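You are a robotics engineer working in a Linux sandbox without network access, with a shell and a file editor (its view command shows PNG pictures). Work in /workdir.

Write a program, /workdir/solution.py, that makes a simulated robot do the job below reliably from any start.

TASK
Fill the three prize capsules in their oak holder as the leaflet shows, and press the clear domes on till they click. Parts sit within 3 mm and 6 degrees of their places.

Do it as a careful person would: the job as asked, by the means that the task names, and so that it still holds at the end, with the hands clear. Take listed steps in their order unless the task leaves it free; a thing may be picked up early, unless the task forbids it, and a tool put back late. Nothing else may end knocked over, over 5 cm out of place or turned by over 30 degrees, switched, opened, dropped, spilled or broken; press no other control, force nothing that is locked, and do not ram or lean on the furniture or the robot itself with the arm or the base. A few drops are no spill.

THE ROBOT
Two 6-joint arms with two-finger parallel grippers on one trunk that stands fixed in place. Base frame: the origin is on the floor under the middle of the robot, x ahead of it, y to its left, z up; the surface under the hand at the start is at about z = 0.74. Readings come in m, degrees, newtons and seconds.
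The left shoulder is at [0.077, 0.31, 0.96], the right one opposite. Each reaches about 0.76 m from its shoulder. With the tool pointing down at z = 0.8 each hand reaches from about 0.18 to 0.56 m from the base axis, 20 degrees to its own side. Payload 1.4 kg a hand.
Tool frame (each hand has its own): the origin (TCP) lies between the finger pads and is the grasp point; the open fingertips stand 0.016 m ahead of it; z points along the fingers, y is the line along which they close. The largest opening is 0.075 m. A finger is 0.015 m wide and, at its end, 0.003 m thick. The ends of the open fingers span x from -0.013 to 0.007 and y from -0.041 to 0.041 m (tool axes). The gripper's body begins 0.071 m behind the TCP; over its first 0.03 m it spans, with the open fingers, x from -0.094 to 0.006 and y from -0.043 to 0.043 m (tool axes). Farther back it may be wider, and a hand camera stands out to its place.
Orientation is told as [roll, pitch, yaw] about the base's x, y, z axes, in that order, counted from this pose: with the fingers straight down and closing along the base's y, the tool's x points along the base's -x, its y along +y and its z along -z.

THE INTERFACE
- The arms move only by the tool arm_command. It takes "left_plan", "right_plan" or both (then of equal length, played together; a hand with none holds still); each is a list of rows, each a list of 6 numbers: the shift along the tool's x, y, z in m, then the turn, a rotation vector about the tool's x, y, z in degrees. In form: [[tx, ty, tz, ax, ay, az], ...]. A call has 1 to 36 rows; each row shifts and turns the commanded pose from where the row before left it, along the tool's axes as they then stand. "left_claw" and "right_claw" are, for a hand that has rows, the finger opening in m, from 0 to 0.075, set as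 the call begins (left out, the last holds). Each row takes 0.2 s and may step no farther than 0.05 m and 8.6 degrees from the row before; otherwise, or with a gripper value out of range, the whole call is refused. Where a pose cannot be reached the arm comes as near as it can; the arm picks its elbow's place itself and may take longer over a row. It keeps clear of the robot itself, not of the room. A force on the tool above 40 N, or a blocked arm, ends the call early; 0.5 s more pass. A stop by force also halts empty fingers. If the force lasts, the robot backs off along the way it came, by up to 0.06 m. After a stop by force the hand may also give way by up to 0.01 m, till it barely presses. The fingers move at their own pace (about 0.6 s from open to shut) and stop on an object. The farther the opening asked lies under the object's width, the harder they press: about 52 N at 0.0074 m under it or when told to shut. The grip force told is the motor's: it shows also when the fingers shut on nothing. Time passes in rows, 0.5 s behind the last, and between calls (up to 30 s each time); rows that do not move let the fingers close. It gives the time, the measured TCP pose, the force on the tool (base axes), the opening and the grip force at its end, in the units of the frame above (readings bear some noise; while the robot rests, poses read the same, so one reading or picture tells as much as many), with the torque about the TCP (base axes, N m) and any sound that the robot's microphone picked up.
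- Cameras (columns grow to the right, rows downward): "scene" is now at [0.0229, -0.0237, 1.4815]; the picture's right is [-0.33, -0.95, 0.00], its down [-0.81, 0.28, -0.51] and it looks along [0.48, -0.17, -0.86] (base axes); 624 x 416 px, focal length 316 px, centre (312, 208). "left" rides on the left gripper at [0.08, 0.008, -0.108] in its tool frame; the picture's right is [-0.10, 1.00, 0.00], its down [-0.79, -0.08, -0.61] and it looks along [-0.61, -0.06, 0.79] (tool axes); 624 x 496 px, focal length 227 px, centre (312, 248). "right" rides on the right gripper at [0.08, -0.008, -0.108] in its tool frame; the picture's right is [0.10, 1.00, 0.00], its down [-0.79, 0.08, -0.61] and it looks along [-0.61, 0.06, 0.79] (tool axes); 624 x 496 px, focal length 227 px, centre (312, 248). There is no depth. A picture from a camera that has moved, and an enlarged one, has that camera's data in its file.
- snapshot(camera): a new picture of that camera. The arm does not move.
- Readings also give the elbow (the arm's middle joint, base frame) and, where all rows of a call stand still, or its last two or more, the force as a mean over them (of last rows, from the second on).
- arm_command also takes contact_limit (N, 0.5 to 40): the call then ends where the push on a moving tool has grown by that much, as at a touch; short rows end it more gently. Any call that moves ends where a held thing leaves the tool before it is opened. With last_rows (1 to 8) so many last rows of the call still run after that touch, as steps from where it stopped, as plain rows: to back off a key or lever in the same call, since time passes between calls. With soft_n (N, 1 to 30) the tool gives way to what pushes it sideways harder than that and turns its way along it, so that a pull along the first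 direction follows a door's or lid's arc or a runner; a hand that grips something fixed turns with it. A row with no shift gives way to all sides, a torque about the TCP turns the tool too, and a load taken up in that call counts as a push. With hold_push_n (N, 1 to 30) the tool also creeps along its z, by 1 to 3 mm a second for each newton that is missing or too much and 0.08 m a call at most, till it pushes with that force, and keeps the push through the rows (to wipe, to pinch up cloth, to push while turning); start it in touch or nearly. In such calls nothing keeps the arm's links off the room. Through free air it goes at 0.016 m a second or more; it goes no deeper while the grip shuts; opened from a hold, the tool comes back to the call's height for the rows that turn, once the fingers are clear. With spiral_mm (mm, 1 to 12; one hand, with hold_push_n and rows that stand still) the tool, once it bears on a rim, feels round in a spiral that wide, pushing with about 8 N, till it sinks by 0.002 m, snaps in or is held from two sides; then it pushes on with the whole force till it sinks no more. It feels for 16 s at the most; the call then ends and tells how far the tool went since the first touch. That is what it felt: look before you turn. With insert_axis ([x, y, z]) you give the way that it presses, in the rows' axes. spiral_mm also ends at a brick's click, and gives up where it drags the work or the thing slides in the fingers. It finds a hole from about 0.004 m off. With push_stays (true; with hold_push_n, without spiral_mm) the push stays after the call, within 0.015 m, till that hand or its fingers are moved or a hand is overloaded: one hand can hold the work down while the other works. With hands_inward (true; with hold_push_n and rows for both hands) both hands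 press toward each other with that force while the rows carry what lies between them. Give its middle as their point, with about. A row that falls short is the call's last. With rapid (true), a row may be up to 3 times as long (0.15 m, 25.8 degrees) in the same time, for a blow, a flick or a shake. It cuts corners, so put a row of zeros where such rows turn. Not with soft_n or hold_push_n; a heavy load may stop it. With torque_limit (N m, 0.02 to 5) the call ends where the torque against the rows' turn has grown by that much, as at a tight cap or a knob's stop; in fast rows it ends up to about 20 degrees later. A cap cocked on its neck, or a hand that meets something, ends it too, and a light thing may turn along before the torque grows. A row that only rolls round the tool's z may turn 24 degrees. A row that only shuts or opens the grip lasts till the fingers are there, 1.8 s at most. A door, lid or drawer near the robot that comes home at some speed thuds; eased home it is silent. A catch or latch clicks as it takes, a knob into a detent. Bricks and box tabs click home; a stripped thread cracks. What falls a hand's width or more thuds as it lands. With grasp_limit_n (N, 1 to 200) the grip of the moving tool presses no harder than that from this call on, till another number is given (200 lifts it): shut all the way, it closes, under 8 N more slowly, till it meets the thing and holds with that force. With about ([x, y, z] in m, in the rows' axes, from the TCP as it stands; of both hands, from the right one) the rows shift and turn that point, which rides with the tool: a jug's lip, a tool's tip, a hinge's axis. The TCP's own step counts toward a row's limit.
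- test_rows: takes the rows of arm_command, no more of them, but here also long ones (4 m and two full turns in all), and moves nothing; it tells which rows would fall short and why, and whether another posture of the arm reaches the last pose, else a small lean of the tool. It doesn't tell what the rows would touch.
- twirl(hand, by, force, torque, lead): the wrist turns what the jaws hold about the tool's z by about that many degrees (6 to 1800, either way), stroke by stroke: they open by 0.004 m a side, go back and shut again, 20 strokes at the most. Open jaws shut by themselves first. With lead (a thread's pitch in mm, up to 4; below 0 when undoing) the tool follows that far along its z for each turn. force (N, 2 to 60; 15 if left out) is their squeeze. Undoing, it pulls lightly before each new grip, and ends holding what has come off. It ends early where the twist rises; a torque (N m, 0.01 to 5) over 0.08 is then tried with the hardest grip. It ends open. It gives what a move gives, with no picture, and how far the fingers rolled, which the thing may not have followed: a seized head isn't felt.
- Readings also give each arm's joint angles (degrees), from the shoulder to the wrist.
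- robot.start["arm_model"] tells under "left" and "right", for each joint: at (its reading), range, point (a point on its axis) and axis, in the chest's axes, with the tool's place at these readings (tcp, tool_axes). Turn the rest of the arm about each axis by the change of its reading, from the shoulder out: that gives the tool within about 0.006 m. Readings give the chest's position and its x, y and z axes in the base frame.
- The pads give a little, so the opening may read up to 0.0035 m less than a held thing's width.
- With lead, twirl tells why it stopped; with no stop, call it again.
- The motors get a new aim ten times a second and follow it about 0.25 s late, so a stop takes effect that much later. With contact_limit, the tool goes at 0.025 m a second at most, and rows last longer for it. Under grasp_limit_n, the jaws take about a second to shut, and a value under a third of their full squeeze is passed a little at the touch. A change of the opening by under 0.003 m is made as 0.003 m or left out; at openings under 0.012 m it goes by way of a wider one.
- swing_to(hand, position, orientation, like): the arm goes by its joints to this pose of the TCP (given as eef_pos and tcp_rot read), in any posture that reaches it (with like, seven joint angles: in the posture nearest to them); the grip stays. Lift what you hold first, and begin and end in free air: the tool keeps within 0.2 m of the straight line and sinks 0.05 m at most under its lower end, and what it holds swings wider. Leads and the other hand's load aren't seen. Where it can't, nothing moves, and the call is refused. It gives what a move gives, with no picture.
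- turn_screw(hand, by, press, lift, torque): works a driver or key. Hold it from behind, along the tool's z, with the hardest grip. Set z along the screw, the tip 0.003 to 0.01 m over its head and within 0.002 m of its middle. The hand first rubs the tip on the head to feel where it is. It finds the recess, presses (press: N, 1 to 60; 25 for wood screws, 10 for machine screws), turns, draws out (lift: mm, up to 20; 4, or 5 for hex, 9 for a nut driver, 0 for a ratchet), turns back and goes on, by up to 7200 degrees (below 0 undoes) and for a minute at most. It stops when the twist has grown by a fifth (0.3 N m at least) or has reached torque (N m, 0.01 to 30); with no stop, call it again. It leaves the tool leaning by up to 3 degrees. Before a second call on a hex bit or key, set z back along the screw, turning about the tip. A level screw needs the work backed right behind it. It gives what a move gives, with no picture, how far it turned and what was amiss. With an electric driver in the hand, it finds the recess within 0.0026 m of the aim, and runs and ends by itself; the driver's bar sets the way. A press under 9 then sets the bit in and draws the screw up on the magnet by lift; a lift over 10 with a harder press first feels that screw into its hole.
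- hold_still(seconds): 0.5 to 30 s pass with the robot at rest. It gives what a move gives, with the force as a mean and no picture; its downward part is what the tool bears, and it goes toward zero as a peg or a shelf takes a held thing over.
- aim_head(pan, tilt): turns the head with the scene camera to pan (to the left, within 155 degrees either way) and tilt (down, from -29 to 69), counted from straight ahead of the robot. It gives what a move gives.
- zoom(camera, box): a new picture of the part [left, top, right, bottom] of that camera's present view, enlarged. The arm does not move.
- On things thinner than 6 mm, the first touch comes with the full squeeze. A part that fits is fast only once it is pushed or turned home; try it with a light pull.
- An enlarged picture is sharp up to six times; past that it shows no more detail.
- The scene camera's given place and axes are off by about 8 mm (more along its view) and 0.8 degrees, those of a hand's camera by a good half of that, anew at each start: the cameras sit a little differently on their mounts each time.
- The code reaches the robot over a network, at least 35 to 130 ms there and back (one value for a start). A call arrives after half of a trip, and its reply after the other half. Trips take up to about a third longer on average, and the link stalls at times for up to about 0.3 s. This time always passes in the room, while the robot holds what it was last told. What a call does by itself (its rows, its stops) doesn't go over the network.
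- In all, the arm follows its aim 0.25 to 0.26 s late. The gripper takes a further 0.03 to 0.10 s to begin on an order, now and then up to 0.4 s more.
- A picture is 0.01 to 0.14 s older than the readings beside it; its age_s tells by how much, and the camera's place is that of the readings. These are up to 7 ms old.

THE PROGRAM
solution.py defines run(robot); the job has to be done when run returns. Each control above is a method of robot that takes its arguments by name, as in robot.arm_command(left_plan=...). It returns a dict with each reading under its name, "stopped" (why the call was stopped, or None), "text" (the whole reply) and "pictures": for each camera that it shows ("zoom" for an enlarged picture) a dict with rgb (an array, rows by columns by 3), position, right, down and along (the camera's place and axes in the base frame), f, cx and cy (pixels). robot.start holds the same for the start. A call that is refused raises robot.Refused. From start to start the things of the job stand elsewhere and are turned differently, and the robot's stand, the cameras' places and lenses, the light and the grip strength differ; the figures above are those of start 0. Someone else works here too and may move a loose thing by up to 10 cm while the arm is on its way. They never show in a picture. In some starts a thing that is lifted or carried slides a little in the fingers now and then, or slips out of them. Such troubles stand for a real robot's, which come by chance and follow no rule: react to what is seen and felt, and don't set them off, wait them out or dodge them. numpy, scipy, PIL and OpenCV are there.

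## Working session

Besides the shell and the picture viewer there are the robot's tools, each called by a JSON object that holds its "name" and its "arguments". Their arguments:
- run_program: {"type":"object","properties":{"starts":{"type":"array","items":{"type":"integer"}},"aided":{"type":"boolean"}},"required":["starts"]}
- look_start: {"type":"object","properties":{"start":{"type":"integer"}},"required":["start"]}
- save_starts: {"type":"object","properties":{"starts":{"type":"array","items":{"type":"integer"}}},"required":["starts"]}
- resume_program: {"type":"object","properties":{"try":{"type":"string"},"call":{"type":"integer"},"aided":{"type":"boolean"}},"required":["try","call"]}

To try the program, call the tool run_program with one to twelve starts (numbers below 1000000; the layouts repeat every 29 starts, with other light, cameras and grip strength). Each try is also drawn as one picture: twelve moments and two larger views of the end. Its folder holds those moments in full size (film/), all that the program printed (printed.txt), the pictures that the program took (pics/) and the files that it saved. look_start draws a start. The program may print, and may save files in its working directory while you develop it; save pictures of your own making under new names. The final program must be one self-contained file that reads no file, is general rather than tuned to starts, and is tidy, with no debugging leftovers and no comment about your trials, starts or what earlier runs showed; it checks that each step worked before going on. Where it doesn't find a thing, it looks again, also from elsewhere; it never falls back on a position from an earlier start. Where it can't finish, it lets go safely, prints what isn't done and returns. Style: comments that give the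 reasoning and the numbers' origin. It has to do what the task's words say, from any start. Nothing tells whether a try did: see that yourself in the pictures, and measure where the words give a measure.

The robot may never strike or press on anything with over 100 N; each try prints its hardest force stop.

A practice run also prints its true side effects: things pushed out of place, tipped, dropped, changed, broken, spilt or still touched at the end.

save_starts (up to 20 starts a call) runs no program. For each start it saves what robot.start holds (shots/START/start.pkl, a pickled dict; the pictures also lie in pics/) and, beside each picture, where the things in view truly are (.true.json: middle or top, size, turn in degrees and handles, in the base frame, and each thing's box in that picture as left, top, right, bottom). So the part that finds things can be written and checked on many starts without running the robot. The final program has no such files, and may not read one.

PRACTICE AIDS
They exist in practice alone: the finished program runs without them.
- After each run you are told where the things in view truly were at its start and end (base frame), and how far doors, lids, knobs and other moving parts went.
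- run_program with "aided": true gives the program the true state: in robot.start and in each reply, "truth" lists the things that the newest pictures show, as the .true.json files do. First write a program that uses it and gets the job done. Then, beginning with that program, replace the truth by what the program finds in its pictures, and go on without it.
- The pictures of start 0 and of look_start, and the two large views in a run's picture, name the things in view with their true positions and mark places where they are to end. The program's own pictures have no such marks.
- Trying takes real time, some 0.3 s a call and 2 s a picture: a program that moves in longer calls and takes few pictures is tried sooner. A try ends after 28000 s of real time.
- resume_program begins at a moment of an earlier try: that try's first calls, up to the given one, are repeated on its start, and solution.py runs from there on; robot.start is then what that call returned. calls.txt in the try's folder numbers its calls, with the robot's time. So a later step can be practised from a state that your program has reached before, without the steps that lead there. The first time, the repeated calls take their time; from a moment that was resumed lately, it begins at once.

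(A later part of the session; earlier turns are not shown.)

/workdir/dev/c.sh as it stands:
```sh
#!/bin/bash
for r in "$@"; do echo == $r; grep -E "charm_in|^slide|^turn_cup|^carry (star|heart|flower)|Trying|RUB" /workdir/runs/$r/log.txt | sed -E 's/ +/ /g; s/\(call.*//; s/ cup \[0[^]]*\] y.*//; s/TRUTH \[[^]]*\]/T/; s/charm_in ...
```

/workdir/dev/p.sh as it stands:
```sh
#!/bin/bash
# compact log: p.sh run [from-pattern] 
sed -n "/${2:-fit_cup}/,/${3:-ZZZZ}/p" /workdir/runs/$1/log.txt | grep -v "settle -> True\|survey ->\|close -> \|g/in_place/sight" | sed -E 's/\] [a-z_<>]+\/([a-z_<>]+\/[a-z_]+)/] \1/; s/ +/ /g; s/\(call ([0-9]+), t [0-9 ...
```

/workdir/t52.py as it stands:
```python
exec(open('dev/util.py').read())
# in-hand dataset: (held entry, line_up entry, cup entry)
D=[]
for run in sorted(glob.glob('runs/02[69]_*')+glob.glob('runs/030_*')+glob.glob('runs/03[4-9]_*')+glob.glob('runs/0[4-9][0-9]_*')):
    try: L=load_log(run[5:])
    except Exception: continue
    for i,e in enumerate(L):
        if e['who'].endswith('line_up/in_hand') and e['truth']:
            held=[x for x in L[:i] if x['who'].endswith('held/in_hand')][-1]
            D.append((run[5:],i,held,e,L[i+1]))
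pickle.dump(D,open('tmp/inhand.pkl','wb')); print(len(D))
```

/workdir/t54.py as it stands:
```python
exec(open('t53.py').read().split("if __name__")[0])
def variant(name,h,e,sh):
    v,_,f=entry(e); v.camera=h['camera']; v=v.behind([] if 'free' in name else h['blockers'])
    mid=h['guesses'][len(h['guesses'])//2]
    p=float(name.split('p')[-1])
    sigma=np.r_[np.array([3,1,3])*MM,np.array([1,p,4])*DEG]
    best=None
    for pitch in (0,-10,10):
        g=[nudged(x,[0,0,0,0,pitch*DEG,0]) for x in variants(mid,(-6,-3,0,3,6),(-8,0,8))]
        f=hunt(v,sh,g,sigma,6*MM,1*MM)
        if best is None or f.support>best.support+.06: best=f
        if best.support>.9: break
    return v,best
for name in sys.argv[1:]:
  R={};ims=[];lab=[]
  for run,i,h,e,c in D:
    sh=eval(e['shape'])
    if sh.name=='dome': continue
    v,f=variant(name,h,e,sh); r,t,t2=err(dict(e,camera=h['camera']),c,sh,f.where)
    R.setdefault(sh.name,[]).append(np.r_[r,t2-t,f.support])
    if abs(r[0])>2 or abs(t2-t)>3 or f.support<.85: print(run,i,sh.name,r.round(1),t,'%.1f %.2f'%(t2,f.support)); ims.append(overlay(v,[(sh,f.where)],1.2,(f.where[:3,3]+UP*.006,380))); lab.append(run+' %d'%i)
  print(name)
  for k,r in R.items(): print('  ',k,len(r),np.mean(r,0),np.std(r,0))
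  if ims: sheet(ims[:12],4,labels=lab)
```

```bash
cd /workdir && cat src/e_table.py
```

```text
# ---------------------------------------------------------------- the table

Thing = namedtuple("Thing", "shape where")


def over_holder(holder, where, margin=0):
    return np.linalg.norm(np.maximum(np.abs((inverse(holder) @ where)[:2, 3]) - HOLDER_HALF, 0)) <= margin


def seats(holder):
    """The poses of the three cups in their holes, from left to right."""
    return [holder @ pose([0, k * HOLE_PITCH, SEAT]) for k in (1, 0, -1)]


def resting(view, pixel, shape, holder):
    """Where a thing may stand whose middle shows at this pixel: in a hole, else on or off the holder."""
    foot = {level: upright(view.on_level(pixel, TABLE + level + shape.height / 2) - UP * shape.height / 2)
            for level in (0, SEAT, HOLDER_HEIGHT)}
    if any(apart(seat, foot[SEAT]) < 12 * MM for seat in seats(holder)):
        return foot[SEAT]
    return foot[HOLDER_HEIGHT if over_holder(holder, foot[HOLDER_HEIGHT]) else 0]


def showing(shape, where):
    """The model that fits a thing at that height: a cup in a hole doesn't show its foot."""
    in_hole = abs(where[2, 3] - TABLE - SEAT) < HOLE_DEPTH / 2
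    return shape.seated if in_hole and shape in CUPS.values() else shape


def coloured_finds(view, shape, holder):
    """The places where a patch of this thing's colour and size has its outline too: (score, pose)."""
    mask = cv2.morphologyEx(np.uint8(view.likeness(shape) > 0.5), cv2.MORPH_CLOSE, np.ones((3, 3)))
    _, _, stats, middles = cv2.connectedComponentsWithStats(mask)
    yaws = np.arange(0, 360 / shape.folds, 18) if shape in CHARMS.values() else (0,)
    finds = []
    for area, middle in zip(stats[1:, cv2.CC_STAT_AREA], middles[1:] + 0.5):
        place = resting(view, middle, shape, holder)
        if 0.12 < area / (np.pi * (shape.radius * view.scale(place[:3, 3])) ** 2) < 2:
            seen = view if place[2, 3] < TABLE + MM else view.behind([])
            finds.append(max((search(seen, showing(shape, place), guess, 8 * MM, 1 * MM)
                              for guess in variants(place, yaws=yaws)), key=lambda find: find[0]))
    return finds


def round_finds(view):
    """The places on the table where grey edges run like a dome's: (score, pose)."""
    block = 30 * MM  # within so much, the outline's perspective hardly changes
    blocks = np.array([[x, y, TABLE] for x in np.arange(0.18, 0.8, 2 * block) for y in np.arange(-0.6, 0.61, 2 * block)])
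    finds = [search(view, DOME, upright(middle), block, 2 * MM) for middle in blocks[view.shows(view.project(blocks), -20)]]
    finds = [search(view, DOME, where, 3 * MM, 1 * MM) for score, where in finds if score > 0.3]
    kept = []
    for score, where in sorted(finds, key=lambda find: -find[0]):
        grey = np.median(sample(view.chroma, view.project(apply(where, DOME.pieces[1]))[None])) < 0.2
        if grey and all(apart(where, other) > 1.5 * DOME.radius for _, other in kept):
            kept.append((score, where))
    return kept


def bare_table(view):
    """Mask of the table top: the largest smooth grey area, with the shadows that lie on it."""
    grey = cv2.GaussianBlur(view.tone.mean(2), (0, 0), 0.7)
    plain = view.chroma < 0.2
    smooth = plain & (np.hypot(*np.gradient(grey)) < 0.22)
    _, labels, stats, _ = cv2.connectedComponentsWithStats(np.uint8(smooth), connectivity=4)
    table = labels == 1 + stats[1:, cv2.CC_STAT_AREA].argmax()
    usual = cv2.blur(grey * table, (61, 61)) / (cv2.blur(np.float32(table), (61, 61)) + 1e-3)
    shadows = plain & (grey < usual)
    return cv2.morphologyEx(np.uint8(table | shadows), cv2.MORPH_CLOSE, np.ones((7, 7)))


def things_in(view, holder, known, doubted):
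    """The known things and those that show besides: cups, charms, domes on the table, the tube.

    doubted are things that a closer look has shown not to be there.
    """
    ground = np.float32(np.maximum(bare_table(view), 1 - view.uncovered(placed(HOLDER, holder))))
    things = list(known)

    def credit(shape, score, where):
        """The leaflets show the same things; the real ones have the table all round them."""
        surround = view.project(apply(where, ring(shape.radius + 12 * MM, shape.height / 2)))
        share = sample(ground, surround[None]).mean()
        taken = things + [thing for thing in doubted if thing.shape is shape]
        free = all(apart(where, other) > max(shape.radius, taker.radius) for taker, other in taken)
        sunk = where[2, 3] < TABLE + MM and over_holder(holder, where, shape.radius / 2)
        return score * min(1, share / 0.8) * (free and not sunk)

    hidden = view.behind(view.blockers + placed(HOLDER, holder))
    for shape in (*CUPS.values(), *CHARMS.values()):
        if all(thing.shape is not shape for thing in things):
            finds = [(credit(shape, *find), find[1]) for find in coloured_finds(hidden, shape, holder)]
            score, where = max(finds, key=lambda find: find[0], default=(0, None))
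            if score > 0.3:
                things.append(Thing(shape, where))
    hidden = view.behind(hidden.blockers + [piece for thing in things for piece in placed(*thing)])
    for score, where in round_finds(hidden):
        # A collar 76 mm up shows where a dome's middle would.
        foot = view.on_level(view.project(where[:3, 3] + UP * 12 * MM), TABLE + 76 * MM) - UP * 76 * MM
        tube_score, tube = search(hidden, TUBE, upright(foot), 8 * MM, 1 * MM)
        if tube_score > max(0.6, score - 0.1) and not over_holder(holder, tube, 3 * TUBE.radius):
            things.append(Thing(TUBE, tube))
        elif credit(DOME, score, where) > 0.5:
            things.append(Thing(DOME, where))
    return things


class Room:
    """What stands on the table: the holder, the known things and a height map of all the rest."""

    CELL, CORNER, CELLS = 4 * MM, np.array([0.0, -0.8]), (225, 400)
    LEVELS = np.array([3, 8, 15, 25, 40, 60, 80, 110, 150, 200]) * MM

    def __init__(self, view, holder, things):
        self.holder, self.things = holder, things
        known = placed(HOLDER, holder) + [piece for thing in things for piece in placed(*thing)]
        clutter = (1 - bare_table(view)) * cv2.erode(view.uncovered(known), np.ones((7, 7)))
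        clutter = cv2.morphologyEx(clutter, cv2.MORPH_OPEN, np.ones((5, 5)))
        # One picture gives no heights, but nothing floats: a column can only be filled as far up
        # as it is all clutter in the picture.
        cells = self.CORNER + self.CELL * np.stack(np.indices(self.CELLS), -1)
        filled, self.distances = np.ones(self.CELLS, bool), []
        for level in self.LEVELS[:-1]:
            pixels = view.project(np.dstack([cells, np.full(self.CELLS, TABLE + level)]))
            filled &= (sample(clutter, pixels) > 0.5) & (view.shows(pixels) | bool(self.distances))
            self.distances.append(np.minimum(cv2.distanceTransform(np.uint8(~filled), cv2.DIST_L2, 5), 1e3) * self.CELL)

    def having(self, things):
        room = copy.copy(self)
        room.things = things
        return room

    def without(self, where):
        """The room less what stands right at that place."""
        return self.having([thing for thing in self.things if apart(thing.where, where) > 10 * MM])

    def pieces(self):
        return placed(HOLDER, self.holder) + [piece for thing in self.things for piece in placed(*thing)]

    def clearance(self, points):
        """How far each point is from the nearest thing (below 0: inside one)."""
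        def distance(beside, above):
            return np.hypot(np.maximum(beside, 0), np.maximum(above, 0)) + np.minimum(np.maximum(beside, above), 0)

        height = points[..., 2] - TABLE
        beyond = np.abs(apply(inverse(self.holder), points)[..., :2]) - HOLDER_HALF
        nearest = distance(distance(beyond[..., 0], beyond[..., 1]), height - HOLDER_HEIGHT)
        for shape, where in self.things:
            beside = np.linalg.norm(points[..., :2] - where[:2, 3], axis=-1) - shape.radius
            nearest = np.minimum(nearest, distance(beside, points[..., 2] - where[2, 3] - shape.height))
        cell = np.clip(np.int32((points[..., :2] - self.CORNER) / self.CELL + 0.5), 0, np.array(self.CELLS) - 1)
        for beside, top in zip(self.distances, self.LEVELS[1:]):
            nearest = np.minimum(nearest, distance(beside[cell[..., 0], cell[..., 1]], height - top))
        return nearest


class Head:
    """The head camera. The holder, level on the table, fixes its pose and so the world's frame."""

    def __init__(self, robot):
        self.robot, self.holder = robot, None

    def aim(self, pan, tilt):
        """Turn the head and find the holder from there; gives whether it was found."""
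        self.robot.aim_head(pan=pan, tilt=tilt)
        self.robot.hold_still(seconds=0.5)
        wide = self.robot.snapshot(camera="scene")["pictures"]["scene"]
        self.camera, self.lens = given_camera(wide), (wide["f"], np.array([wide["cx"], wide["cy"]]))
        view = View(wide, self.camera)
        guesses = [guess for y in (-0.15, 0.15)
                   for guess in variants(upright([0.46, y, TABLE]), yaws=range(-40, 41, 4))]
        rough = max((search(view, HOLDER, guess, 0.15, 5 * MM) for guess in guesses), key=lambda f: f[0])[1]
        picture = self.picture(around(HOLDER, rough, 50 * MM))
        self.gains = white_balance(picture)
        found = hunt(View(picture, self.camera), HOLDER, variants(rough, (-16, -8, 0, 8, 16), (-2, 0, 2)),
                     spread(20, 12, 0.8, 3), 12 * MM, 2 * MM)
        if found.support < 0.6:
            return False
        if self.holder is None:
            self.holder = upright([*found.where[:2, 3], TABLE], yaw_of(found.where))
        self.camera = self.holder @ inverse(found.where) @ self.camera
        return True

    def picture(self, points):
        return enlarged(self.robot, "scene", self.camera, *self.lens, points)

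    def look(self, points):
        return View(self.picture(points), self.camera, self.gains)

    def panorama(self, near, far):
        """The table from x = near to far, put together from two enlarged pictures."""
        ends = apply(inverse(self.camera), [[near, 0, TABLE], [far, 0, TABLE]])
        top, bottom = np.sort(ends[:, 1] / ends[:, 2])  # as tangents, like the width
        width = 1.49 * (bottom - top)  # a picture is half again as wide as it is high
        halves = [[[start, top, 1], [start + width, bottom, 1]] for start in (0.01 - width, -0.01)]
        pictures = [self.picture(apply(self.camera, corners)) for corners in halves]
        return View(stitched(pictures), self.camera, white_balance(pictures[0]))


def stitched(pictures):
    """Pictures of one camera, from left to right, as one; each is exposed like its neighbour."""
    first = pictures[0]
    focal, (rows, columns) = first["f"], first["rgb"].shape[:2]
    whole = np.zeros((rows, int(first["cx"] - pictures[-1]["cx"] * focal / pictures[-1]["f"]) + columns - 1, 3), np.float32)
    for picture in pictures:
        scale = focal / picture["f"]
        shift = np.array([first["cx"], first["cy"]]) - scale * np.array([picture["cx"], picture["cy"]]) + (scale - 1) / 2
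        tile = cv2.warpAffine(np.float32(picture["rgb"]), np.c_[scale * np.eye(2), shift], whole.shape[1::-1],
                              flags=cv2.INTER_CUBIC, borderMode=cv2.BORDER_REPLICATE)
        left = max(int(shift[0]) + 2, 0) * (picture is not first)
        if left:
            tile *= np.median(whole[:, left:left + 4], (0, 1)) / np.median(tile[:, left:left + 4], (0, 1))
        whole[:, left:] = tile[:, left:]
    return dict(first, rgb=np.maximum(whole, 0))
```

```bash
cd /workdir && cat src/f_plan.py
```

```text
# ---------------------------------------------------------------- grasps

# tip: height of the fingertips over the part's foot; touch: of the middle of the gripped wall.
# A cup is gripped by its band, with the tips 4 mm above the holder when it is in its hole.
# The forces hold these parts of a few grams firmly and squash them by about a millimetre.
Grip = namedtuple("Grip", "tip touch spare force")
GRIPS = {DOME: Grip(3 * MM, 8 * MM, 14 * MM, 25),
         **{cup: Grip(13 * MM, 18 * MM, 14 * MM, 25) for cup in CUPS.values()},
         **{charm: Grip(3 * MM, 7 * MM, 14 * MM, 14) for charm in CHARMS.values()}}
LEANS = np.arange(8, 49, 4) * DEG  # a lean lengthens the reach; past 50 degrees the camera nears the table
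HOVER = 35 * MM  # this far above its grasp, the hand clears the part and sees it well


def grasp(shape, lean):
    """The tool's pose in the axes of a part that it grips at heading 0.

    The fingers are wedges of 42 degrees; the part's axis goes through the wedge's middle.
    """
    axes, grip = hand_axes(0, lean), GRIPS[shape]
    near, far = np.array([[6, 0, 16.5], [-5, 0, 16.5]]) * MM @ axes.T  # the tip's two corners
    z = grip.tip - min(near[2], far[2])
    front = far[0] + (grip.touch - z - far[2]) * np.tan(42 * DEG - lean)
    back = near[0] - (grip.touch - z - near[2]) * np.tan(lean)
    return pose([-(front + back) / 2, 0, z], axes)


def width_across(shape, headings):
    """How wide the part is between fingers at these headings (in its own axes)."""
    return np.ptp(shape.points[:, :2] @ np.array([-np.sin(headings), np.cos(headings)]), axis=0)


def hold_at(shape, heading, lean):
    """The tool's pose in the axes of a part that it grips at this heading, midway between its sides."""
    facing = upright([0, 0, 0], heading)
    across = shape.points @ facing[:3, 1]
    return facing @ shifted(grasp(shape, lean), [0, (across.min() + across.max()) / 2, 0])


def hand_points(opening):
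    """Points all over the hand, in tool axes, and how much room each needs besides."""
    fingers = [(1 - share) * piece[:4] + share * piece[4:] for side in (1, -1)
               for piece in finger(side, opening)[:3] for share in (0, 0.5)]
    fingers = np.vstack(fingers + [(cut[:2] + cut[2:]) / 2 for cut in fingers])
    body = np.array([[x, y, z] for x in (-94, -45, 6) for y in (-45, 0, 45) for z in (-65, -100)]) * MM
    stalk, camera = np.array([[[30, 0, -119], [60, 0, -119]], [[89, 9, -119], [89, -9, -119]]]) * MM
    parts = (fingers, body, stalk, camera)
    return np.vstack(parts), np.repeat([0, 6 * MM, 10 * MM, 18 * MM], [len(part) for part in parts])


def hand_clearance(room, tools, opening, load=np.zeros((0, 3))):
    """For each pose, how near the hand and its load (points in tool axes) come to anything."""
    points, needs = hand_points(opening)
    points = np.vstack([points, load]) @ tools[:, :3, :3].transpose(0, 2, 1) + tools[:, None, :3, 3]
    return (room.clearance(points) - np.r_[needs, np.zeros(len(load))]).min(1)


def awkwardness(arm, room, tools, opening):
    """A cost for each of these poses of the hand, which also has to get there from 6 cm above.

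    A cost of 1 is what 12 degrees to a joint's stop, or 3 mm to the next thing, is worth.
    """
    ease = arm.ease(np.vstack([tools, tools + pose(UP * 0.06) - np.eye(4)])).reshape(2, -1).min(0)
    clearance = hand_clearance(room, tools, opening) / MM
    cost = (12 * DEG / ease) ** 2 + 9 / np.maximum(clearance, 0.7) ** 2 + 10 * np.maximum(0.7 - clearance, 0)
    # The arm is calibrated round a lean of 20 degrees and a straight wrist.
    lean, twist = np.arccos(-tools[:, 2, 2].clip(-1, 1)), wrap(heading_of(tools) - arm.chain.azimuth(tools))
    cost += ((lean - 20 * DEG) / (16 * DEG)) ** 2 + (twist / (80 * DEG)) ** 2
    return np.where(ease > 2 * DEG, cost, np.inf)


def holding_costs(arm, room, shape, where, headings, opening):
    """The cost of each lean (rows) and heading (columns) of the hand with the part at this place."""
    tools = np.array([where @ hold_at(shape, heading - yaw_of(where), lean) for lean in LEANS for heading in headings])
    return awkwardness(arm, room.without(where), tools, opening).reshape(len(LEANS), len(headings))


def easiest_pose(arms, room, point, offset, leans, opening):
    """The arm and tool pose that most easily bring the offset (in tool axes) onto the point."""
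    axes = [hand_axes(heading * DEG, lean * DEG) for heading in range(-180, 180, 10) for lean in leans]
    tools = np.array([pose(point - rotation @ offset, rotation) for rotation in axes])
    costs = np.array([awkwardness(arm, room, tools, opening) + arm.parked for arm in arms])
    if costs.min() > 40:
        raise Trouble("no hand gets to the cup")
    side, best = np.unravel_index(costs.argmin(), costs.shape)
    return arms[side], tools[best]


# One way to take a part and put it down: hold is the tool's pose in the part's axes, goal the
# part's pose where it is put.
Plan = namedtuple("Plan", "cost arm hold opening goal")


def plan_with(arm, room, thing, goal):
    """The least awkward way for this arm to take the thing to the goal; the lean stays the same."""
    shape, where = thing
    fan = np.arange(-110, 111, 10) * DEG
    taking, putting = arm.chain.azimuth(where) + fan, arm.chain.azimuth(goal) + fan
    extra = 0
    if shape in CHARMS.values():
        # Flat pads turn a charm till it lies with its narrow way between them.
        ways = np.arange(0, 360, 2) * DEG
        widths = width_across(shape, ways)
        steady = ways[(widths <= np.roll(widths, 1)) & (widths < np.roll(widths, -1))]
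        taking = yaw_of(where) + steady
        # What is left of the turn has to be made up by turning the cup.
        extra = np.abs(wrap(putting - steady[:, None] - yaw_of(goal))) / (40 * DEG)
        extra = extra + (width_across(shape, steady)[:, None] - widths.min()) / (3 * MM)
    widths = width_across(shape, taking - yaw_of(where))
    opening = widths.max() + GRIPS[shape].spare
    costs = (holding_costs(arm, room, shape, where, taking, opening)[:, :, None] + extra
             + holding_costs(arm, room, shape, goal, putting, opening - 4 * MM)[:, None, :])
    lean, take, put = np.unravel_index(costs.argmin(), costs.shape)
    heading = taking[take] - yaw_of(where)
    return Plan(costs.min(), arm, hold_at(shape, heading, LEANS[lean]),
                widths[take] + GRIPS[shape].spare, upright(goal[:3, 3], putting[put] - heading))


def best_plan(arms, room, thing, goal):
    return min((plan_with(arm, room, thing, goal) for arm in arms), key=lambda plan: plan.cost)


def turning_plan(arms, room, thing, angle):
    """The least awkward way to turn a cup where it stands, and by how much of the angle."""
    angle = np.clip(angle, -75 * DEG, 75 * DEG)
    opening, plans = 2 * thing.shape.radius + GRIPS[thing.shape].spare - 4 * MM, []
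    for arm in arms:
        fan = arm.chain.azimuth(thing.where) + np.arange(-80, 81, 10) * DEG - angle / 2
        costs = np.max([holding_costs(arm, room, *thing, fan + angle * share, opening) for share in (0, 0.5, 1)], 0)
        lean, first = np.unravel_index(costs.argmin(), costs.shape)
        hold = hold_at(thing.shape, fan[first] - yaw_of(thing.where), LEANS[lean])
        plans.append(Plan(costs.min(), arm, hold, opening, thing.where))
    plan = min(plans, key=lambda plan: plan.cost)
    return (plan, angle) if plan.cost < 6 or abs(angle) < 20 * DEG else turning_plan(arms, room, thing, 0.6 * angle)


def free_spot(arms, room):
    """A place on the table with room all round, which these arms reach well."""
    spots = np.array([[x, y, TABLE] for x in np.arange(0.26, 0.46, 0.01) for y in np.arange(-0.4, 0.41, 0.01)])
    bases = np.array([arm.chain.points[0, :2] for arm in arms])
    stretch = np.abs(np.linalg.norm(spots[:, None, :2] - bases, axis=2) - 0.42).max(1)
    return upright(spots[(np.minimum(room.clearance(spots), 0.07) - 0.3 * stretch).argmax()], yaw_of(room.holder))


def travel(arm, room, tool, opening, load=np.zeros((0, 3))):
    """Up and back as far as need be, across, and on to the pose.

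    On the move the arm is up to a centimetre off its path; twice that is kept clear.
    """
    here, options = arm.tool, []
    for radius, height in product((1, 0.55, 0.45), np.arange(min(here[2, 3], tool[2, 3]), TABLE + 0.25, 0.01)):
        corners = np.array([here, arm.tucked(here, height, radius), arm.tucked(tool, height, radius), tool])
        joints, reached = arm.joints_for(corners)
        legs = [arm.tools_at(np.linspace(*leg), arm.errors) for leg in zip(joints, joints[1:], (5, 25, 5))]
        way = np.vstack(legs)
        needed = np.minimum(np.min([[apart(end, step) for step in way] for end in (here, tool)], 0) / 3, 20 * MM)
        lacking = np.r_[needed - hand_clearance(room, way, opening, load), height - 15 * MM - legs[1][:, 2, 3]]
        options.append((np.maximum(lacking, 0).sum() + (not reached.all()), corners))
        if options[-1][0] == 0:
            break
    _, leaving, arriving, _ = min(options, key=lambda option: option[0])[1]
    if np.abs(leaving - here).max() > 2 * MM:
        arm.line(leaving, rest=0)
    arm.sweep(arriving, **({"pace": 25 * MM} if len(load) else {"claw": opening}))
    if np.abs(arriving - tool).max() > 2 * MM:
        arm.line(tool)
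```

```bash
cd /workdir && cat src/g_job.py
```

```text
# ---------------------------------------------------------------- handling

def level(where):
    return upright(where[:3, 3], yaw_of(where))


def sight(view, shape, where, reach, height=1.5, tilt=0.5):
    """Fit a thing that is expected within reach of this pose; height and tilt are in doubt by so much."""
    turns = (-8, 0, 8) if shape in CHARMS.values() else (0,)
    guesses = variants(where, (-1.5 * height, 0, 1.5 * height), turns)
    return hunt(view, shape, guesses, spread(reach / MM, height, tilt, max(turns) + 0.1), reach, 1 * MM)


def in_hand(arm, shape, hold, view):
    """The tool's pose in the axes of the part that it holds, which may have slid since the grasp.

    The fit is made in axes whose y is the fingers' line: flat pads fix the part along that line
    and leave it free to slide and to swivel round it.
    """
    facing = upright([0, 0, 0], heading_of(hold))
    frame = arm.tool @ inverse(hold) @ facing
    view = view.seen_from(frame)
    charm = shape in CHARMS.values()
    guesses = [nudged(guess, [0, 0, 0, 0, pitch * DEG, 0]) for pitch in (-10, 0, 10)
               for guess in variants(inverse(facing), (-6, -3, 0, 3, 6), (-8, 0, 8) if charm else (0,))]
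    sigma = np.r_[np.array([4, 1 if charm else 0.4, 4]) * MM, np.array([1, 6, 8 if charm else 0.1]) * DEG]
    found = hunt(view, shape.lifted if shape is DOME else shape, guesses, sigma, 6 * MM, 1 * MM)
    if found.support < 0.45:
        raise Trouble("the %s isn't in the hand as it should be" % shape.name)
    return inverse(frame @ found.where) @ arm.tool


def in_mouth(view, seat):
    """Pixels all over the mouth of the cup in this hole."""
    return view.project(apply(seat, np.vstack([ring(radius * MM, CUP_HEIGHT) for radius in (5, 9, 12, 15)])))[None]


def check_grip(arm, shape, hold):
    """The pads give, so the opening may read up to 3.5 mm less than the part's width."""
    if not -4.5 * MM < arm.width - width_across(shape, np.array([heading_of(hold)]))[0] < 3 * MM:
        raise Trouble("the fingers are %.0f mm apart, which isn't the %s" % (arm.width / MM, shape.name))


def lowest_tip(tool):
    return apply(tool, finger(1, 0)[0])[:, 2].min()


def lower(arm, tool, ready, across, floor=TABLE):
    """Down to the pose, lined up to within across at the height ready above it; False if blocked.

    The fingertips stay above the floor, even if a part that sits high in them has to fall a little.
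    """
    above = shifted(tool, UP * ready)
    tool = shifted(tool, UP * max(floor + 2 * MM - lowest_tip(tool), 0))
    arm.line(above, pace=8 * MM)
    if not arm.settle(above, across, 2 * MM):
        return False
    arm.line(tool, pace=5 * MM)
    return arm.settle(tool, 1.5 * MM, 1.2 * MM)


def release(arm, opening):
    arm.open(opening)
    arm.line(shifted(arm.tool, UP * HOVER), pace=10 * MM)


# ---------------------------------------------------------------- the job

class Job:
    """Every step looks first and acts on what it sees, so it can be repeated till it is done."""

    TRIES = 9
    DIRECT = 5  # a plan that costs more is worth a stop on the way, to change grip or hands

    def __init__(self, robot):
        self.robot, self.head = robot, Head(robot)
        self.arms = [Arm(robot, side) for side in ("left", "right")]
        self.fitted, self.misses, self.room = [], [], None

    # ---- looking

    def park(self, but=None):
        for arm in self.arms:
            if arm is not but:
                arm.park()

    def face_holder(self):
        self.park()
        if not any(self.head.aim(pan, tilt) for pan, tilt in ((0, 58), (0, 52), (12, 60), (-12, 60))):
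            raise Trouble("the holder doesn't show")
        return True

    def doubted(self):
        """What the head has taken for a part twice over where the hand then saw none."""
        return [miss for miss in self.misses
                if sum(other.shape is miss.shape and apart(other.where, miss.where) < 8 * MM for other in self.misses) > 1]

    def survey(self, near=0.24, far=0.73):
        self.park()
        view = self.head.panorama(near, far)
        self.room = Room(view, self.head.holder, things_in(view, self.head.holder, self.fitted, self.doubted()))

    def loose(self, shape=None):
        return [thing for thing in self.room.things[len(self.fitted):] if thing.shape in GRIPS and shape in (None, thing.shape)]

    def find(self, shape):
        """The loose parts of this kind; if the head shows none, it looks wider, and then the hands do."""
        self.survey()
        if not self.loose(shape):
            self.survey(0.12, 0.8)
        for arm in self.arms:
            for tool in arm.viewpoints(self.room.holder, 2):
                if not self.loose(shape):
                    self.park(but=arm)
                    arm.sweep(tool, claw=0.075)
                    view = arm.look(apply(arm.camera, [[-2, -2, 1], [2, 2, 1]]))
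                    self.room.things = things_in(view, self.room.holder, self.room.things, self.doubted())
        if not self.loose(shape):
            raise Trouble("no %s shows" % shape.name)
        self.park()
        return [self.close_up(thing) for thing in self.loose(shape)]

    def close_up(self, thing):
        """A charm as the head's sharpest picture shows it, with its loop; other parts as they are."""
        shape, where = thing
        if shape not in CHARMS.values():
            return thing
        view = self.head.look(around(shape, where, 20 * MM)).behind(self.room.without(where).pieces())
        guesses = variants(where, yaws=np.arange(0, 360 / shape.folds, 12))
        where = level(hunt(view, shape, guesses, spread(5, 0.3, 0.3, 15), 5 * MM, 1 * MM).where)
        ways = ways_round(shape, where)
        return Thing(shape, ways[loop_signs(view, shape, ways).argmax()])

    def see_holder(self, arm, load=()):
        """Where the holder is for this arm just now, backlash and all; it also betters the calibration."""
        holder = self.room.holder
        view = arm.look(around(HOLDER, holder, 5 * MM), self.room.pieces()[1:] + list(load), still=True)
        found = hunt(view, HOLDER, variants(holder, (-2, 0, 2)), spread(3, 2, 0.5, 0.7), 4 * MM, 1 * MM)
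        if found.support < 0.65:
            return holder
        seen = inverse(view.camera) @ found.where
        arm.learn(view, found, holder)
        return arm.camera @ seen

    # ---- taking and putting

    def hover(self, arm, tool, opening, thing):
        """Bring the empty hand over this pose; gives where its camera shows the thing from there."""
        shape, where = thing
        self.park(but=arm)
        travel(arm, self.room, shifted(tool, UP * HOVER), opening)
        on_holder = where[2, 3] > TABLE + 5 * MM  # then the holder, the room's first piece, hides nothing
        view = arm.look(around(shape, where, 16 * MM), self.room.without(where).pieces()[int(on_holder):])
        if visible_edges(view, shape, where)[-1] < 0.25:
            return where  # what hides it is the holder, and near that the head is right within a millimetre
        found = sight(view, showing(shape, where), where, 14 * MM)
        if found.support < 0.5:
            self.misses.append(thing)
            raise Trouble("the %s isn't where the head saw it" % shape.name)
        return level(found.where)

    def reach_for(self, thing, plan):
        return self.hover(plan.arm, thing.where @ plan.hold, plan.opening, thing)

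    def grip(self, shape, where, plan, force):
        arm = plan.arm
        if not lower(arm, where @ plan.hold, shape.height - GRIPS[shape].tip + 3 * MM, 1.5 * MM):
            raise Trouble("something is in the fingers' way at the %s" % shape.name)
        arm.close(force)
        check_grip(arm, shape, plan.hold)

    def carry(self, thing, plan, put):
        """Take the thing and have it put; if that fails with the thing in hand, it goes back on the table."""
        shape, arm = thing.shape, plan.arm
        self.grip(shape, self.reach_for(thing, plan), plan, GRIPS[shape].force)
        self.room = self.room.without(thing.where)
        try:
            arm.line(shifted(arm.tool, UP * HOVER), pace=10 * MM)
            put(shape, plan)
        except (Trouble, self.robot.Refused):
            arm.note(self.robot.hold_still(seconds=1))
            if arm.holding:
                spot = upright(free_spot([arm], self.room)[:3, 3])
                facing = arm.chain.azimuth(spot) - heading_of(plan.hold)
                self.set_down(shape, plan._replace(goal=upright(spot[:3, 3], facing)), careful=False)
            raise

    def bring(self, shape, plan, rise=HOVER):
        """Carry the held part to just above its goal; gives the hold as it is now."""
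        arm = plan.arm
        load = apply(inverse(plan.hold), shape.points[::7])
        travel(arm, self.room, shifted(plan.goal @ plan.hold, UP * rise), arm.width, load)
        check_grip(arm, shape, plan.hold)
        return self.held(arm, shape, plan.hold)

    def held(self, arm, shape, hold):
        return in_hand(arm, shape, hold, arm.look(around(shape, arm.tool @ inverse(hold), 10 * MM)))

    def set_down(self, shape, plan, careful=True):
        arm = plan.arm
        try:
            hold = self.bring(shape, plan)
        except Trouble:
            if careful:
                raise
            hold = plan.hold
        lower(arm, plan.goal @ hold, 8 * MM, 3 * MM)
        release(arm, plan.opening)

    def relay(self, thing, goal):
        """The plan that takes the thing to a free spot, and the dearer of the two legs' costs."""
        others = self.room.without(thing.where)
        spot = free_spot(self.arms, others)
        first = best_plan(self.arms, self.room, thing, spot)
        second = best_plan(self.arms, others, Thing(thing.shape, first.goal), goal)
        return first, max(first.cost, second.cost)

    def is_wedged(self, thing, plan):
        """Whether it is a charm so near something that no finger fits well between."""
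        near = self.room.without(thing.where).clearance(apply(thing.where, UP * 6 * MM))
        return thing.shape in CHARMS.values() and plan.cost > 2 * self.DIRECT and near < 30 * MM

    def move_aside(self, thing, plan):
        """Carry the thing to the plan's free spot; a wedged charm is drawn 25 mm clear instead."""
        if self.is_wedged(thing, plan):
            ways = ring(25 * MM, 0, count=24)
            paths = apply(thing.where, UP * 6 * MM) + ways * np.linspace(0.2, 1, 5)[:, None, None]
            self.slide(thing, ways[self.room.without(thing.where).clearance(paths).sum(0).argmax()], thing)
        else:
            self.carry(thing, plan, self.set_down)

    def slide(self, charm, way, mark):
        """Slide the charm with the shut fingers' tip; mark is a thing that shows on the way down.

        Leaning by about 32 degrees, the fingers' wedge has 6 mm of room all round in a cup's mouth.
        """
        corner, top = np.array([6, 0, 16.5]) * MM, apply(charm.where, UP * (charm.shape.height + 2 * MM))
        arm, tool = easiest_pose(self.arms, self.room.without(mark.where), top, corner, (28, 32, 36), 0)
        seen = self.hover(arm, tool, 0, mark)
        if not lower(arm, shifted(tool, gap(mark.where, seen)[:3]), 14 * MM, 1 * MM):
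            raise Trouble("the fingertips don't get to the %s" % charm.shape.name)
        arm.rub(way)

    def deliver(self, things, goal, put):
        """Take one of these things to the goal, or else half way; gives whether it got there."""
        plans = [best_plan(self.arms, self.room, thing, goal) for thing in things]
        thing, plan = min(zip(things, plans), key=lambda pair: pair[1].cost)
        if plan.cost > self.DIRECT:
            first, cost = self.relay(thing, goal)
            if cost < plan.cost - 1 or self.is_wedged(thing, first):
                self.move_aside(thing, first)
                return False
        if plan.cost > 40:
            raise Trouble("no hand gets at the %s" % thing.shape.name)
        self.carry(thing, plan, put)
        return True

    # ---- step 0: calibration, and parts that the filled holder would shield

    def calibrate(self, arm):
        self.survey()
        arm.calibrate(self.room)
        return True

    def clear_shielded(self):
        self.survey()
        spot = free_spot(self.arms, self.room)
        for thing in map(self.close_up, self.loose()):
            done = [(CUPS["pink"], 0), (DOME, CUP_SHOULDER)][:1 + (thing.shape is DOME)]
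            later = self.room.having(self.room.things + [Thing(shape, shifted(seat, UP * rise))
                                                         for seat in seats(self.room.holder) for shape, rise in done])
            now, then = (best_plan(self.arms, room, thing, spot) for room in (self.room, later))
            if then.cost > max(self.DIRECT, now.cost + 2) or self.is_wedged(thing, now):
                self.move_aside(thing, now)
                return False
        return True

    # ---- step 1: the cups

    def fit_cup(self, cup, seat):
        self.fitted = [thing for thing in self.fitted if thing.shape is not cup]
        if not self.in_place(cup.seated, seat):
            if not (self.deliver(self.find(cup), seat, self.put_cup) and self.in_place(cup.seated, seat)):
                return False
        self.fitted.append(Thing(cup, seat))
        return True

    def in_place(self, shape, where):
        """Whether the head shows the thing right there; a cup on its hole's rim would look 5 mm off."""
        self.park()
        view = self.head.look(around(shape, where, 20 * MM))
        found = sight(view, shape, where, 6 * MM, height=0.2)
        coloured = not shape.colour or search(view, shape, found.where, 0, 1 * MM)[0] > 0.35
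        return found.support > 0.6 and apart(found.where, where) < 2 * MM and coloured

    def put_cup(self, cup, plan):
        arm, holder = plan.arm, self.room.holder
        hold = self.bring(cup, plan, HOLE_DEPTH + 30 * MM)
        self.see_holder(arm, placed(cup, arm.tool @ inverse(hold)))
        for _ in range(3):
            view = self.look_at_both(arm, cup, hold, plan.goal)
            hold = in_hand(arm, cup, hold, view)
            found = sight(view.behind(view.blockers + self.room.pieces()[1:] + placed(cup, arm.tool @ inverse(hold))),
                          HOLDER, holder, 4 * MM)
            if found.support < 0.5:
                raise Trouble("the %s's hole doesn't show" % cup.name)
            tool = shifted(plan.goal, gap(plan.goal, found.where @ inverse(holder) @ plan.goal)[:3]) @ hold
            if lower(arm, tool, HOLE_DEPTH + 3 * MM, 0.6 * MM, TABLE + HOLDER_HEIGHT):
                return release(arm, plan.opening - 4 * MM)
            arm.line(shifted(tool, UP * (HOLE_DEPTH + 30 * MM)))
        raise Trouble("the %s doesn't go into its hole" % cup.name)

    def look_at_both(self, arm, shape, hold, goal):
        """One picture of the held part and its goal, so that the arm's errors drop out between them."""
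        return arm.look(np.vstack([around(shape, where, 4 * MM) for where in (arm.tool @ inverse(hold), shifted(goal, -UP * 6 * MM))]))

    # ---- step 2: the charms

    def fit_charm(self, charm, cup, seat):
        """Fingers that fit round a charm don't fit into the cup, so it is let go in the mouth.

        It may bounce. Its place is then put right with a fingertip, its turn by turning the cup.
        """
        if not self.fit_cup(cup, seat):
            return False
        if not self.filled(charm, seat):
            self.deliver(self.find(charm), shifted(seat, UP * CUP_HEIGHT), self.put_charm)
            return False
        for attempt in range(12):
            # Of the task's 3 mm and 6 degrees, some is kept back: the cup has 1 mm of play in its hole.
            share = 0.55 + 0.02 * attempt
            way, where = self.way_home(self.top_view(seat), charm, seat, range(360 // charm.folds))
            angle = wrap(yaw_of(seat) - yaw_of(where))
            if np.linalg.norm(way) < share * 3 * MM and abs(angle) < share * 6 * DEG:
                # A charm that leans on the wall may look well placed from one side, but not from two.
                way, where = self.way_home(self.mouth_view(seat), charm, seat, [-angle / DEG])
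                if np.linalg.norm(way) < 0.5 * MM + share * 3 * MM:
                    self.fitted.append(Thing(charm, where))
                    return True
            if np.linalg.norm(way) < share * 3 * MM:
                self.turn_cup(seat, angle)
            else:
                self.slide(Thing(charm, where), way, Thing(cup, seat))
        return False

    def way_home(self, view, charm, seat, yaws):
        """The level shift from the charm to the middle of its cup, and its pose."""
        cup = Thing(self.cup_at(seat), self.see_cup(view, seat))
        where = charm_in(view, charm, cup, yaws)
        return gap(where, cup.where)[:3] * [1, 1, 0], where

    def mouth_view(self, seat):
        self.park()
        return self.head.look(around(CUPS["pink"], seat, 10 * MM))

    def top_view(self, seat):
        """A hand's view into the cup from nearly straight above, squared up by the holder."""
        sight_line = self.arms[0].mount[:3, 3] * [1, 0, 1] + UP * 0.16
        arm, tool = easiest_pose(self.arms, self.room, seat[:3, 3] + UP * 10 * MM, sight_line, (4, 8, 12, 16), 0.03)
        self.park(but=arm)
        travel(arm, self.room, tool, 0.03)
        arm.rest()
        holder = self.see_holder(arm)
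        view = arm.look(around(CUPS["pink"], seat, 8 * MM), still=True)
        view.camera = self.room.holder @ inverse(holder) @ view.camera
        return view

    def filled(self, charm, seat):
        """Seen from the head, a charm fills about a third of the mouth."""
        view = self.mouth_view(seat)
        return sample(view.likeness(charm), in_mouth(view, seat)).mean() > 0.1

    def cup_at(self, seat):
        return next(thing.shape for thing in self.fitted if apart(thing.where, seat) < 5 * MM)

    def see_cup(self, view, goal, load=()):
        """The pose of the cup under the goal, as this view of the hand's has it."""
        seat = upright([*goal[:2, 3], TABLE + SEAT], yaw_of(self.room.holder))
        cup = self.cup_at(seat).seated
        found = sight(view.behind(view.blockers + list(load)), cup, seat, 4 * MM, height=0.7)
        if found.support < 0.5:
            raise Trouble("the %s doesn't show in its hole" % cup.name)
        return found.where

    def put_charm(self, charm, plan):
        arm = plan.arm
        hold = self.bring(charm, plan, rise=20 * MM)
        self.see_holder(arm, placed(charm, arm.tool @ inverse(hold)))
        hold, goal = self.line_up(charm, plan, hold, 6 * MM)
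        # The fingertips stay just above the rim: opened in the mouth, they would wedge and lift the cup.
        tool = goal @ hold
        tool = shifted(tool, UP * (goal[2, 3] + 1.5 * MM - lowest_tip(tool)))
        arm.line(tool, pace=4 * MM)
        if not arm.settle(tool, 0.5 * MM, 1.2 * MM):
            raise Trouble("the %s doesn't get over its cup" % charm.name)
        release(arm, arm.width + 4 * MM)

    def line_up(self, shape, plan, hold, rise):
        """Hold the part this far above its goal on a cup; gives hold and goal as they show from there."""
        arm = plan.arm
        near = shifted(plan.goal @ hold, UP * rise)
        arm.line(near, pace=8 * MM)
        arm.settle(near, 1.5 * MM, 2 * MM)
        view = self.look_at_both(arm, shape, hold, plan.goal)
        hold = in_hand(arm, shape, hold, view)
        cup = self.see_cup(view, plan.goal, [] if shape.clear else placed(shape, arm.tool @ inverse(hold)))
        return hold, upright(cup[:3, 3] + UP * (plan.goal[2, 3] - TABLE - SEAT), yaw_of(plan.goal))

    def turn_cup(self, seat, angle):
        cup = self.cup_at(seat)
        plan, angle = turning_plan(self.arms, self.room, Thing(cup, seat), angle)
        arm = plan.arm
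        where = self.reach_for(Thing(cup, seat), plan)
        self.grip(cup, where, plan, 12)
        hold = inverse(where) @ arm.tool
        for share in np.linspace(0, 1, int(abs(angle) / (12 * DEG)) + 2)[1:]:
            arm.line(where @ upright([0, 0, 0], angle * share) @ hold)
        release(arm, plan.opening)

    # ---- step 3: the domes

    def fit_dome(self, seat):
        dome = Thing(DOME, shifted(seat, UP * CUP_SHOULDER))
        if not self.covered(seat):
            self.deliver(self.find(DOME), dome.where, self.put_dome)
            return False
        self.survey()
        self.room.things.append(dome)
        plan = best_plan(self.arms, self.room, dome, dome.where)
        where = self.reach_for(dome, plan)
        self.grip(DOME, shifted(where, UP * 2 * MM), plan, 40)
        clicked = plan.arm.press(where[:3, 3], (6, 12, 16, 19, 22, 25, 28, 32))
        release(plan.arm, plan.opening)
        if clicked:
            self.fitted.append(dome)
        else:  # it sits askew: off, and on again
            self.carry(dome, plan, self.put_dome)
        return clicked

    def covered(self, seat):
        """A dome is milky: it takes the chroma in the mouth from about 0.6 down to 0.1."""
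        view = self.mouth_view(seat)
        return np.median(sample(view.chroma, in_mouth(view, seat))) < 0.33

    def put_dome(self, dome, plan):
        """Held, a dome jams on the spigot's edge; let go just above it, it slides on by itself."""
        arm = plan.arm
        hold = self.bring(dome, plan)
        self.see_holder(arm, placed(dome, arm.tool @ inverse(hold)))
        hold, goal = self.line_up(dome, plan, hold, 14 * MM)
        tool = shifted(goal @ hold, UP * 8.5 * MM)
        arm.line(tool, pace=4 * MM)
        if not arm.settle(tool, 0.4 * MM, 1.2 * MM):
            raise Trouble("the dome doesn't get over its cup")
        release(arm, plan.opening - 4 * MM)

    # ---- all steps

    def steps(self):
        """The steps in the leaflet's order, as (what it brings about, method, arguments)."""
        yield "the holder found", self.face_holder, ()
        for arm in self.arms:
            yield "the %s arm calibrated" % arm.side, self.calibrate, (arm,)
        yield "all parts within reach", self.clear_shielded, ()
        places = list(zip(LEAFLET, seats(self.head.holder)))
        for (colour, _), seat in places:
            yield "the %s cup in its hole" % colour, self.fit_cup, (CUPS[colour], seat)
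        for (colour, charm), seat in places:
            yield "the %s in the %s cup" % (charm, colour), self.fit_charm, (CHARMS[charm], CUPS[colour], seat)
        for (colour, _), seat in places:
            yield "a dome clicked on the %s cup" % colour, self.fit_dome, (seat,)

    def achieve(self, step, arguments):
        for _ in range(self.TRIES):
            try:
                if step(*arguments):
                    return True
            except (Trouble, self.robot.Refused) as trouble:
                print("Trying again:", trouble)
                self.let_go()
        return False

    def let_go(self):
        """Whatever the fingers are still shut on stands on something, or is gone."""
        for arm in self.arms:
            if arm.holding:
                arm.open(arm.width + 10 * MM)


def run(robot):
    job = Job(robot)
    for aim, step, arguments in job.steps():
        if not job.achieve(step, arguments):
            print("Not done: %s, and what comes after it." % aim)
            break
    else:
        print("Done: three capsules are filled and clicked shut.")
    job.park()
```

```bash
cd /workdir && cat dev/log.py && cat dev/t54.py && cat dev/t57.py && cat dev/util.py && cat dev/p.sh dev/c.sh && cat dev/t52.py
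```

```text
# ======================= DEV LOGGING (not in the final program)
import pickle, time, inspect
U = np.array([MM] * 3 + [DEG] * 3)
np.set_printoptions(linewidth=200, suppress=True, precision=1)
LOG = []; STATE = {}
import builtins
_LOGF = open('log.txt', 'w', buffering=1)
def print(*a, **k):
    builtins.print(*a, file=_LOGF, **k)
    if str(a[0]).startswith(('Done', 'Not done', 'END')): builtins.print(*a, **k)
_view_init = View.__init__
def _vi(self, picture, camera, gains=(1, 1, 1)):
    _view_init(self, picture, camera, gains); self.picture, self.gains = picture, gains
View.__init__ = _vi
def _name(shape):
    for k, v in CUPS.items():
        if shape is v: return "CUPS['%s']" % k
        if shape is v.seated: return "CUPS['%s'].seated" % k
    for k, v in CHARMS.items():
        if shape is v: return "CHARMS['%s']" % k
    return {id(DOME): 'DOME', id(DOME.lifted): 'DOME.lifted', id(HOLDER): 'HOLDER'}.get(id(shape), shape.name)
_hunt = hunt
def hunt(view, shape, guesses, sigma, reach, step, keep=4):
    f = _hunt(view, shape, guesses, sigma, reach, step, keep)
    who = '/'.join(fr.function for fr in inspect.stack(0)[1:4][::-1]); mid = guesses[len(guesses) // 2]
    print('   [%d] %s %s sup %.2f vis %.2f off' % (len(LOG), who, shape.name, f.support, f.visible), gap(mid, f.where) / U, 'at', f.where[:3, 3] / MM, 'yaw %.1f' % (yaw_of(f.where) / DEG))
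    pic = dict(view.picture); pic['rgb'] = cv2.imencode('.png', np.uint8(pic['rgb']))[1]
    LOG.append(dict(who=who, shape=_name(shape), pic=pic, camera=view.camera, gains=view.gains, blockers=view.blockers, guesses=guesses, sigma=sigma, reach=reach, step=step, keep=keep, fit=tuple(f), truth=STATE.get('truth'), call=STATE['calls']))
    return f
_loop_signs = loop_signs
def loop_signs(*a):
    s = _loop_signs(*a); print('   loop', np.round(s * 100)); return s
class Spy:
    def __init__(self, robot): self.r = robot; self.Refused = robot.Refused; self.start = robot.start; STATE['calls'] = 0
    def __getattr__(self, name):
        def call(**k):
            r = getattr(self.r, name)(**k); STATE['calls'] += 1; STATE['t'] = r.get('t', STATE.get('t'))
            if r.get('truth'): STATE['truth'] = r['truth']
            extra = [l for l in r.get('text', '').split('\n') if l.startswith(('heard', 'stopped'))]
            if r.get('stopped') or extra: print('   !! call', STATE['calls'], name, r.get('stopped'), extra)
            return r
        return call
def _trace(owner, name, show=lambda *a, **k: '', after=lambda r, *a, **k: ''):
    f = getattr(owner, name) if owner else globals()[name]
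    def g(*a, **k):
        text = show(*a, **k)
        if text: print('%s %s  (call %d, t %.0f, cpu %.0f)' % (name, text, STATE['calls'], STATE.get('t') or 0, time.process_time()))
        n = STATE['calls']; r = f(*a, **k); STATE['n'] = STATE['calls'] - n
        text = after(r, *a, **k)
        if text: print('  ', name, '->', text)
        return r
    setattr(owner, name, g) if owner else globals().__setitem__(name, g)
def _plan(p): return '%s cost %.1f lean %.0f goal %s yaw %.0f' % (p.arm.side, p.cost, np.degrees(np.arccos(-p.hold[2, 2])), p.goal[:2, 3] / MM, yaw_of(p.goal) / DEG)
def _truth(shape, where):
    T = [t for t in STATE.get('truth') or [] if shape.name.split()[-1] in t['name']]
    if not T: return ''
    t = min(T, key=lambda t: np.linalg.norm(np.array(t['centre'][:2]) - where[:2, 3])); return 'TRUTH %s yaw %.0f tilt %s' % (t['centre'], t['yaw'] + 90, t['tilt'])
_trace(Job, 'achieve', lambda j, s, a: '== ' + s.__name__ + ' ' + ' '.join(getattr(x, 'name', '') for x in a))
_trace(Job, 'carry', lambda j, t, p, put: '%s at %s %s %s' % (t.shape.name, t.where[:3, 3] / MM, put.__name__, _plan(p)))
_trace(Job, 'turn_cup', lambda j, s, a: '%.1f' % (a / DEG))
_trace(Job, 'survey', after=lambda r, j, *a: ' '.join('%s(%d,%d)' % (t.shape.name.split()[0], *(t.where[:2, 3] / MM)) for t in j.room.things[len(j.fitted):]))
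_charm_in = charm_in
def charm_in(view, c, cup, yaws):
    r = _charm_in(view, c, cup, yaws); s = cup.where; pic = dict(view.picture); pic['rgb'] = cv2.imencode('.png', np.uint8(pic['rgb']))[1]
    print('   [%d] charm_in %s: rel cup %s yaw %.1f ' % (len(LOG), 'head' if view.camera[2, 3] > 1.2 else 'hand', gap(s, r)[:2] / MM, wrap(yaw_of(r) - yaw_of(s)) / DEG) + _truth(c, s) + ' cup ' + _truth(CUPS['pink'], s)[6:29])
    LOG.append(dict(who='x/charm_in', shape=_name(c), pic=pic, camera=view.camera, gains=view.gains, blockers=[], cup=s, fit=(r, 0, 0, 0), truth=STATE.get('truth'), call=STATE['calls']))
    return r
_trace(Job, 'slide', lambda j, c, way, mark: '%s %s' % (way[:2] / MM, mark.shape.name))
_trace(Job, 'filled', after=lambda r, j, c, s: str(r))
_trace(Job, 'covered', after=lambda r, j, s: '%s ' % r + _truth(DOME, s))
_trace(Job, 'line_up', after=lambda r, j, sh, p, *a: 'goal moved %s' % (gap(p.goal, r[1])[:3] / MM))
_trace(Job, 'in_place', after=lambda r, j, c, s: '%s ' % r + _truth(c, s) + ' cup ' + _truth(CUPS['pink'], s))
_trace(Job, 'close_up', after=lambda r, j, t: r.shape in CHARMS.values() and 'yaw %.1f ' % (yaw_of(r.where) / DEG) + _truth(*r))
_trace(Arm, 'settle', after=lambda r, a, t, *x: '%s n %d miss %s F %s' % (r, STATE['n'], gap(a.tool, t) / U, a.reply[a.side + '_force']))
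_trace(Arm, 'close', after=lambda r, a, f: 'width %.1f' % (a.width / MM))
_trace(Arm, 'press', after=lambda r, a, *x: '%s n %d clicks %d' % (r, STATE['n'], a.clicks))
_survey = Job.survey
def survey(j, *a):
    _survey(j, *a)
    if len(STATE.setdefault('rooms', [])) < 1 or STATE.get('keep'): STATE['rooms'].append(0); pickle.dump((j.room.holder, j.room.distances, [(_name(s), w) for s, w in j.room.things]), open('room.pkl', 'wb'))
Job.survey = survey
_run = run
def run(robot):
    try: _run(Spy(robot))
    finally:
        print('END calls', STATE['calls'], 't', STATE.get('t'), 'cpu %.0f' % time.process_time()); pickle.dump(LOG, open('log.pkl', 'wb'))cat: dev/t54.py: No such file or directory
```

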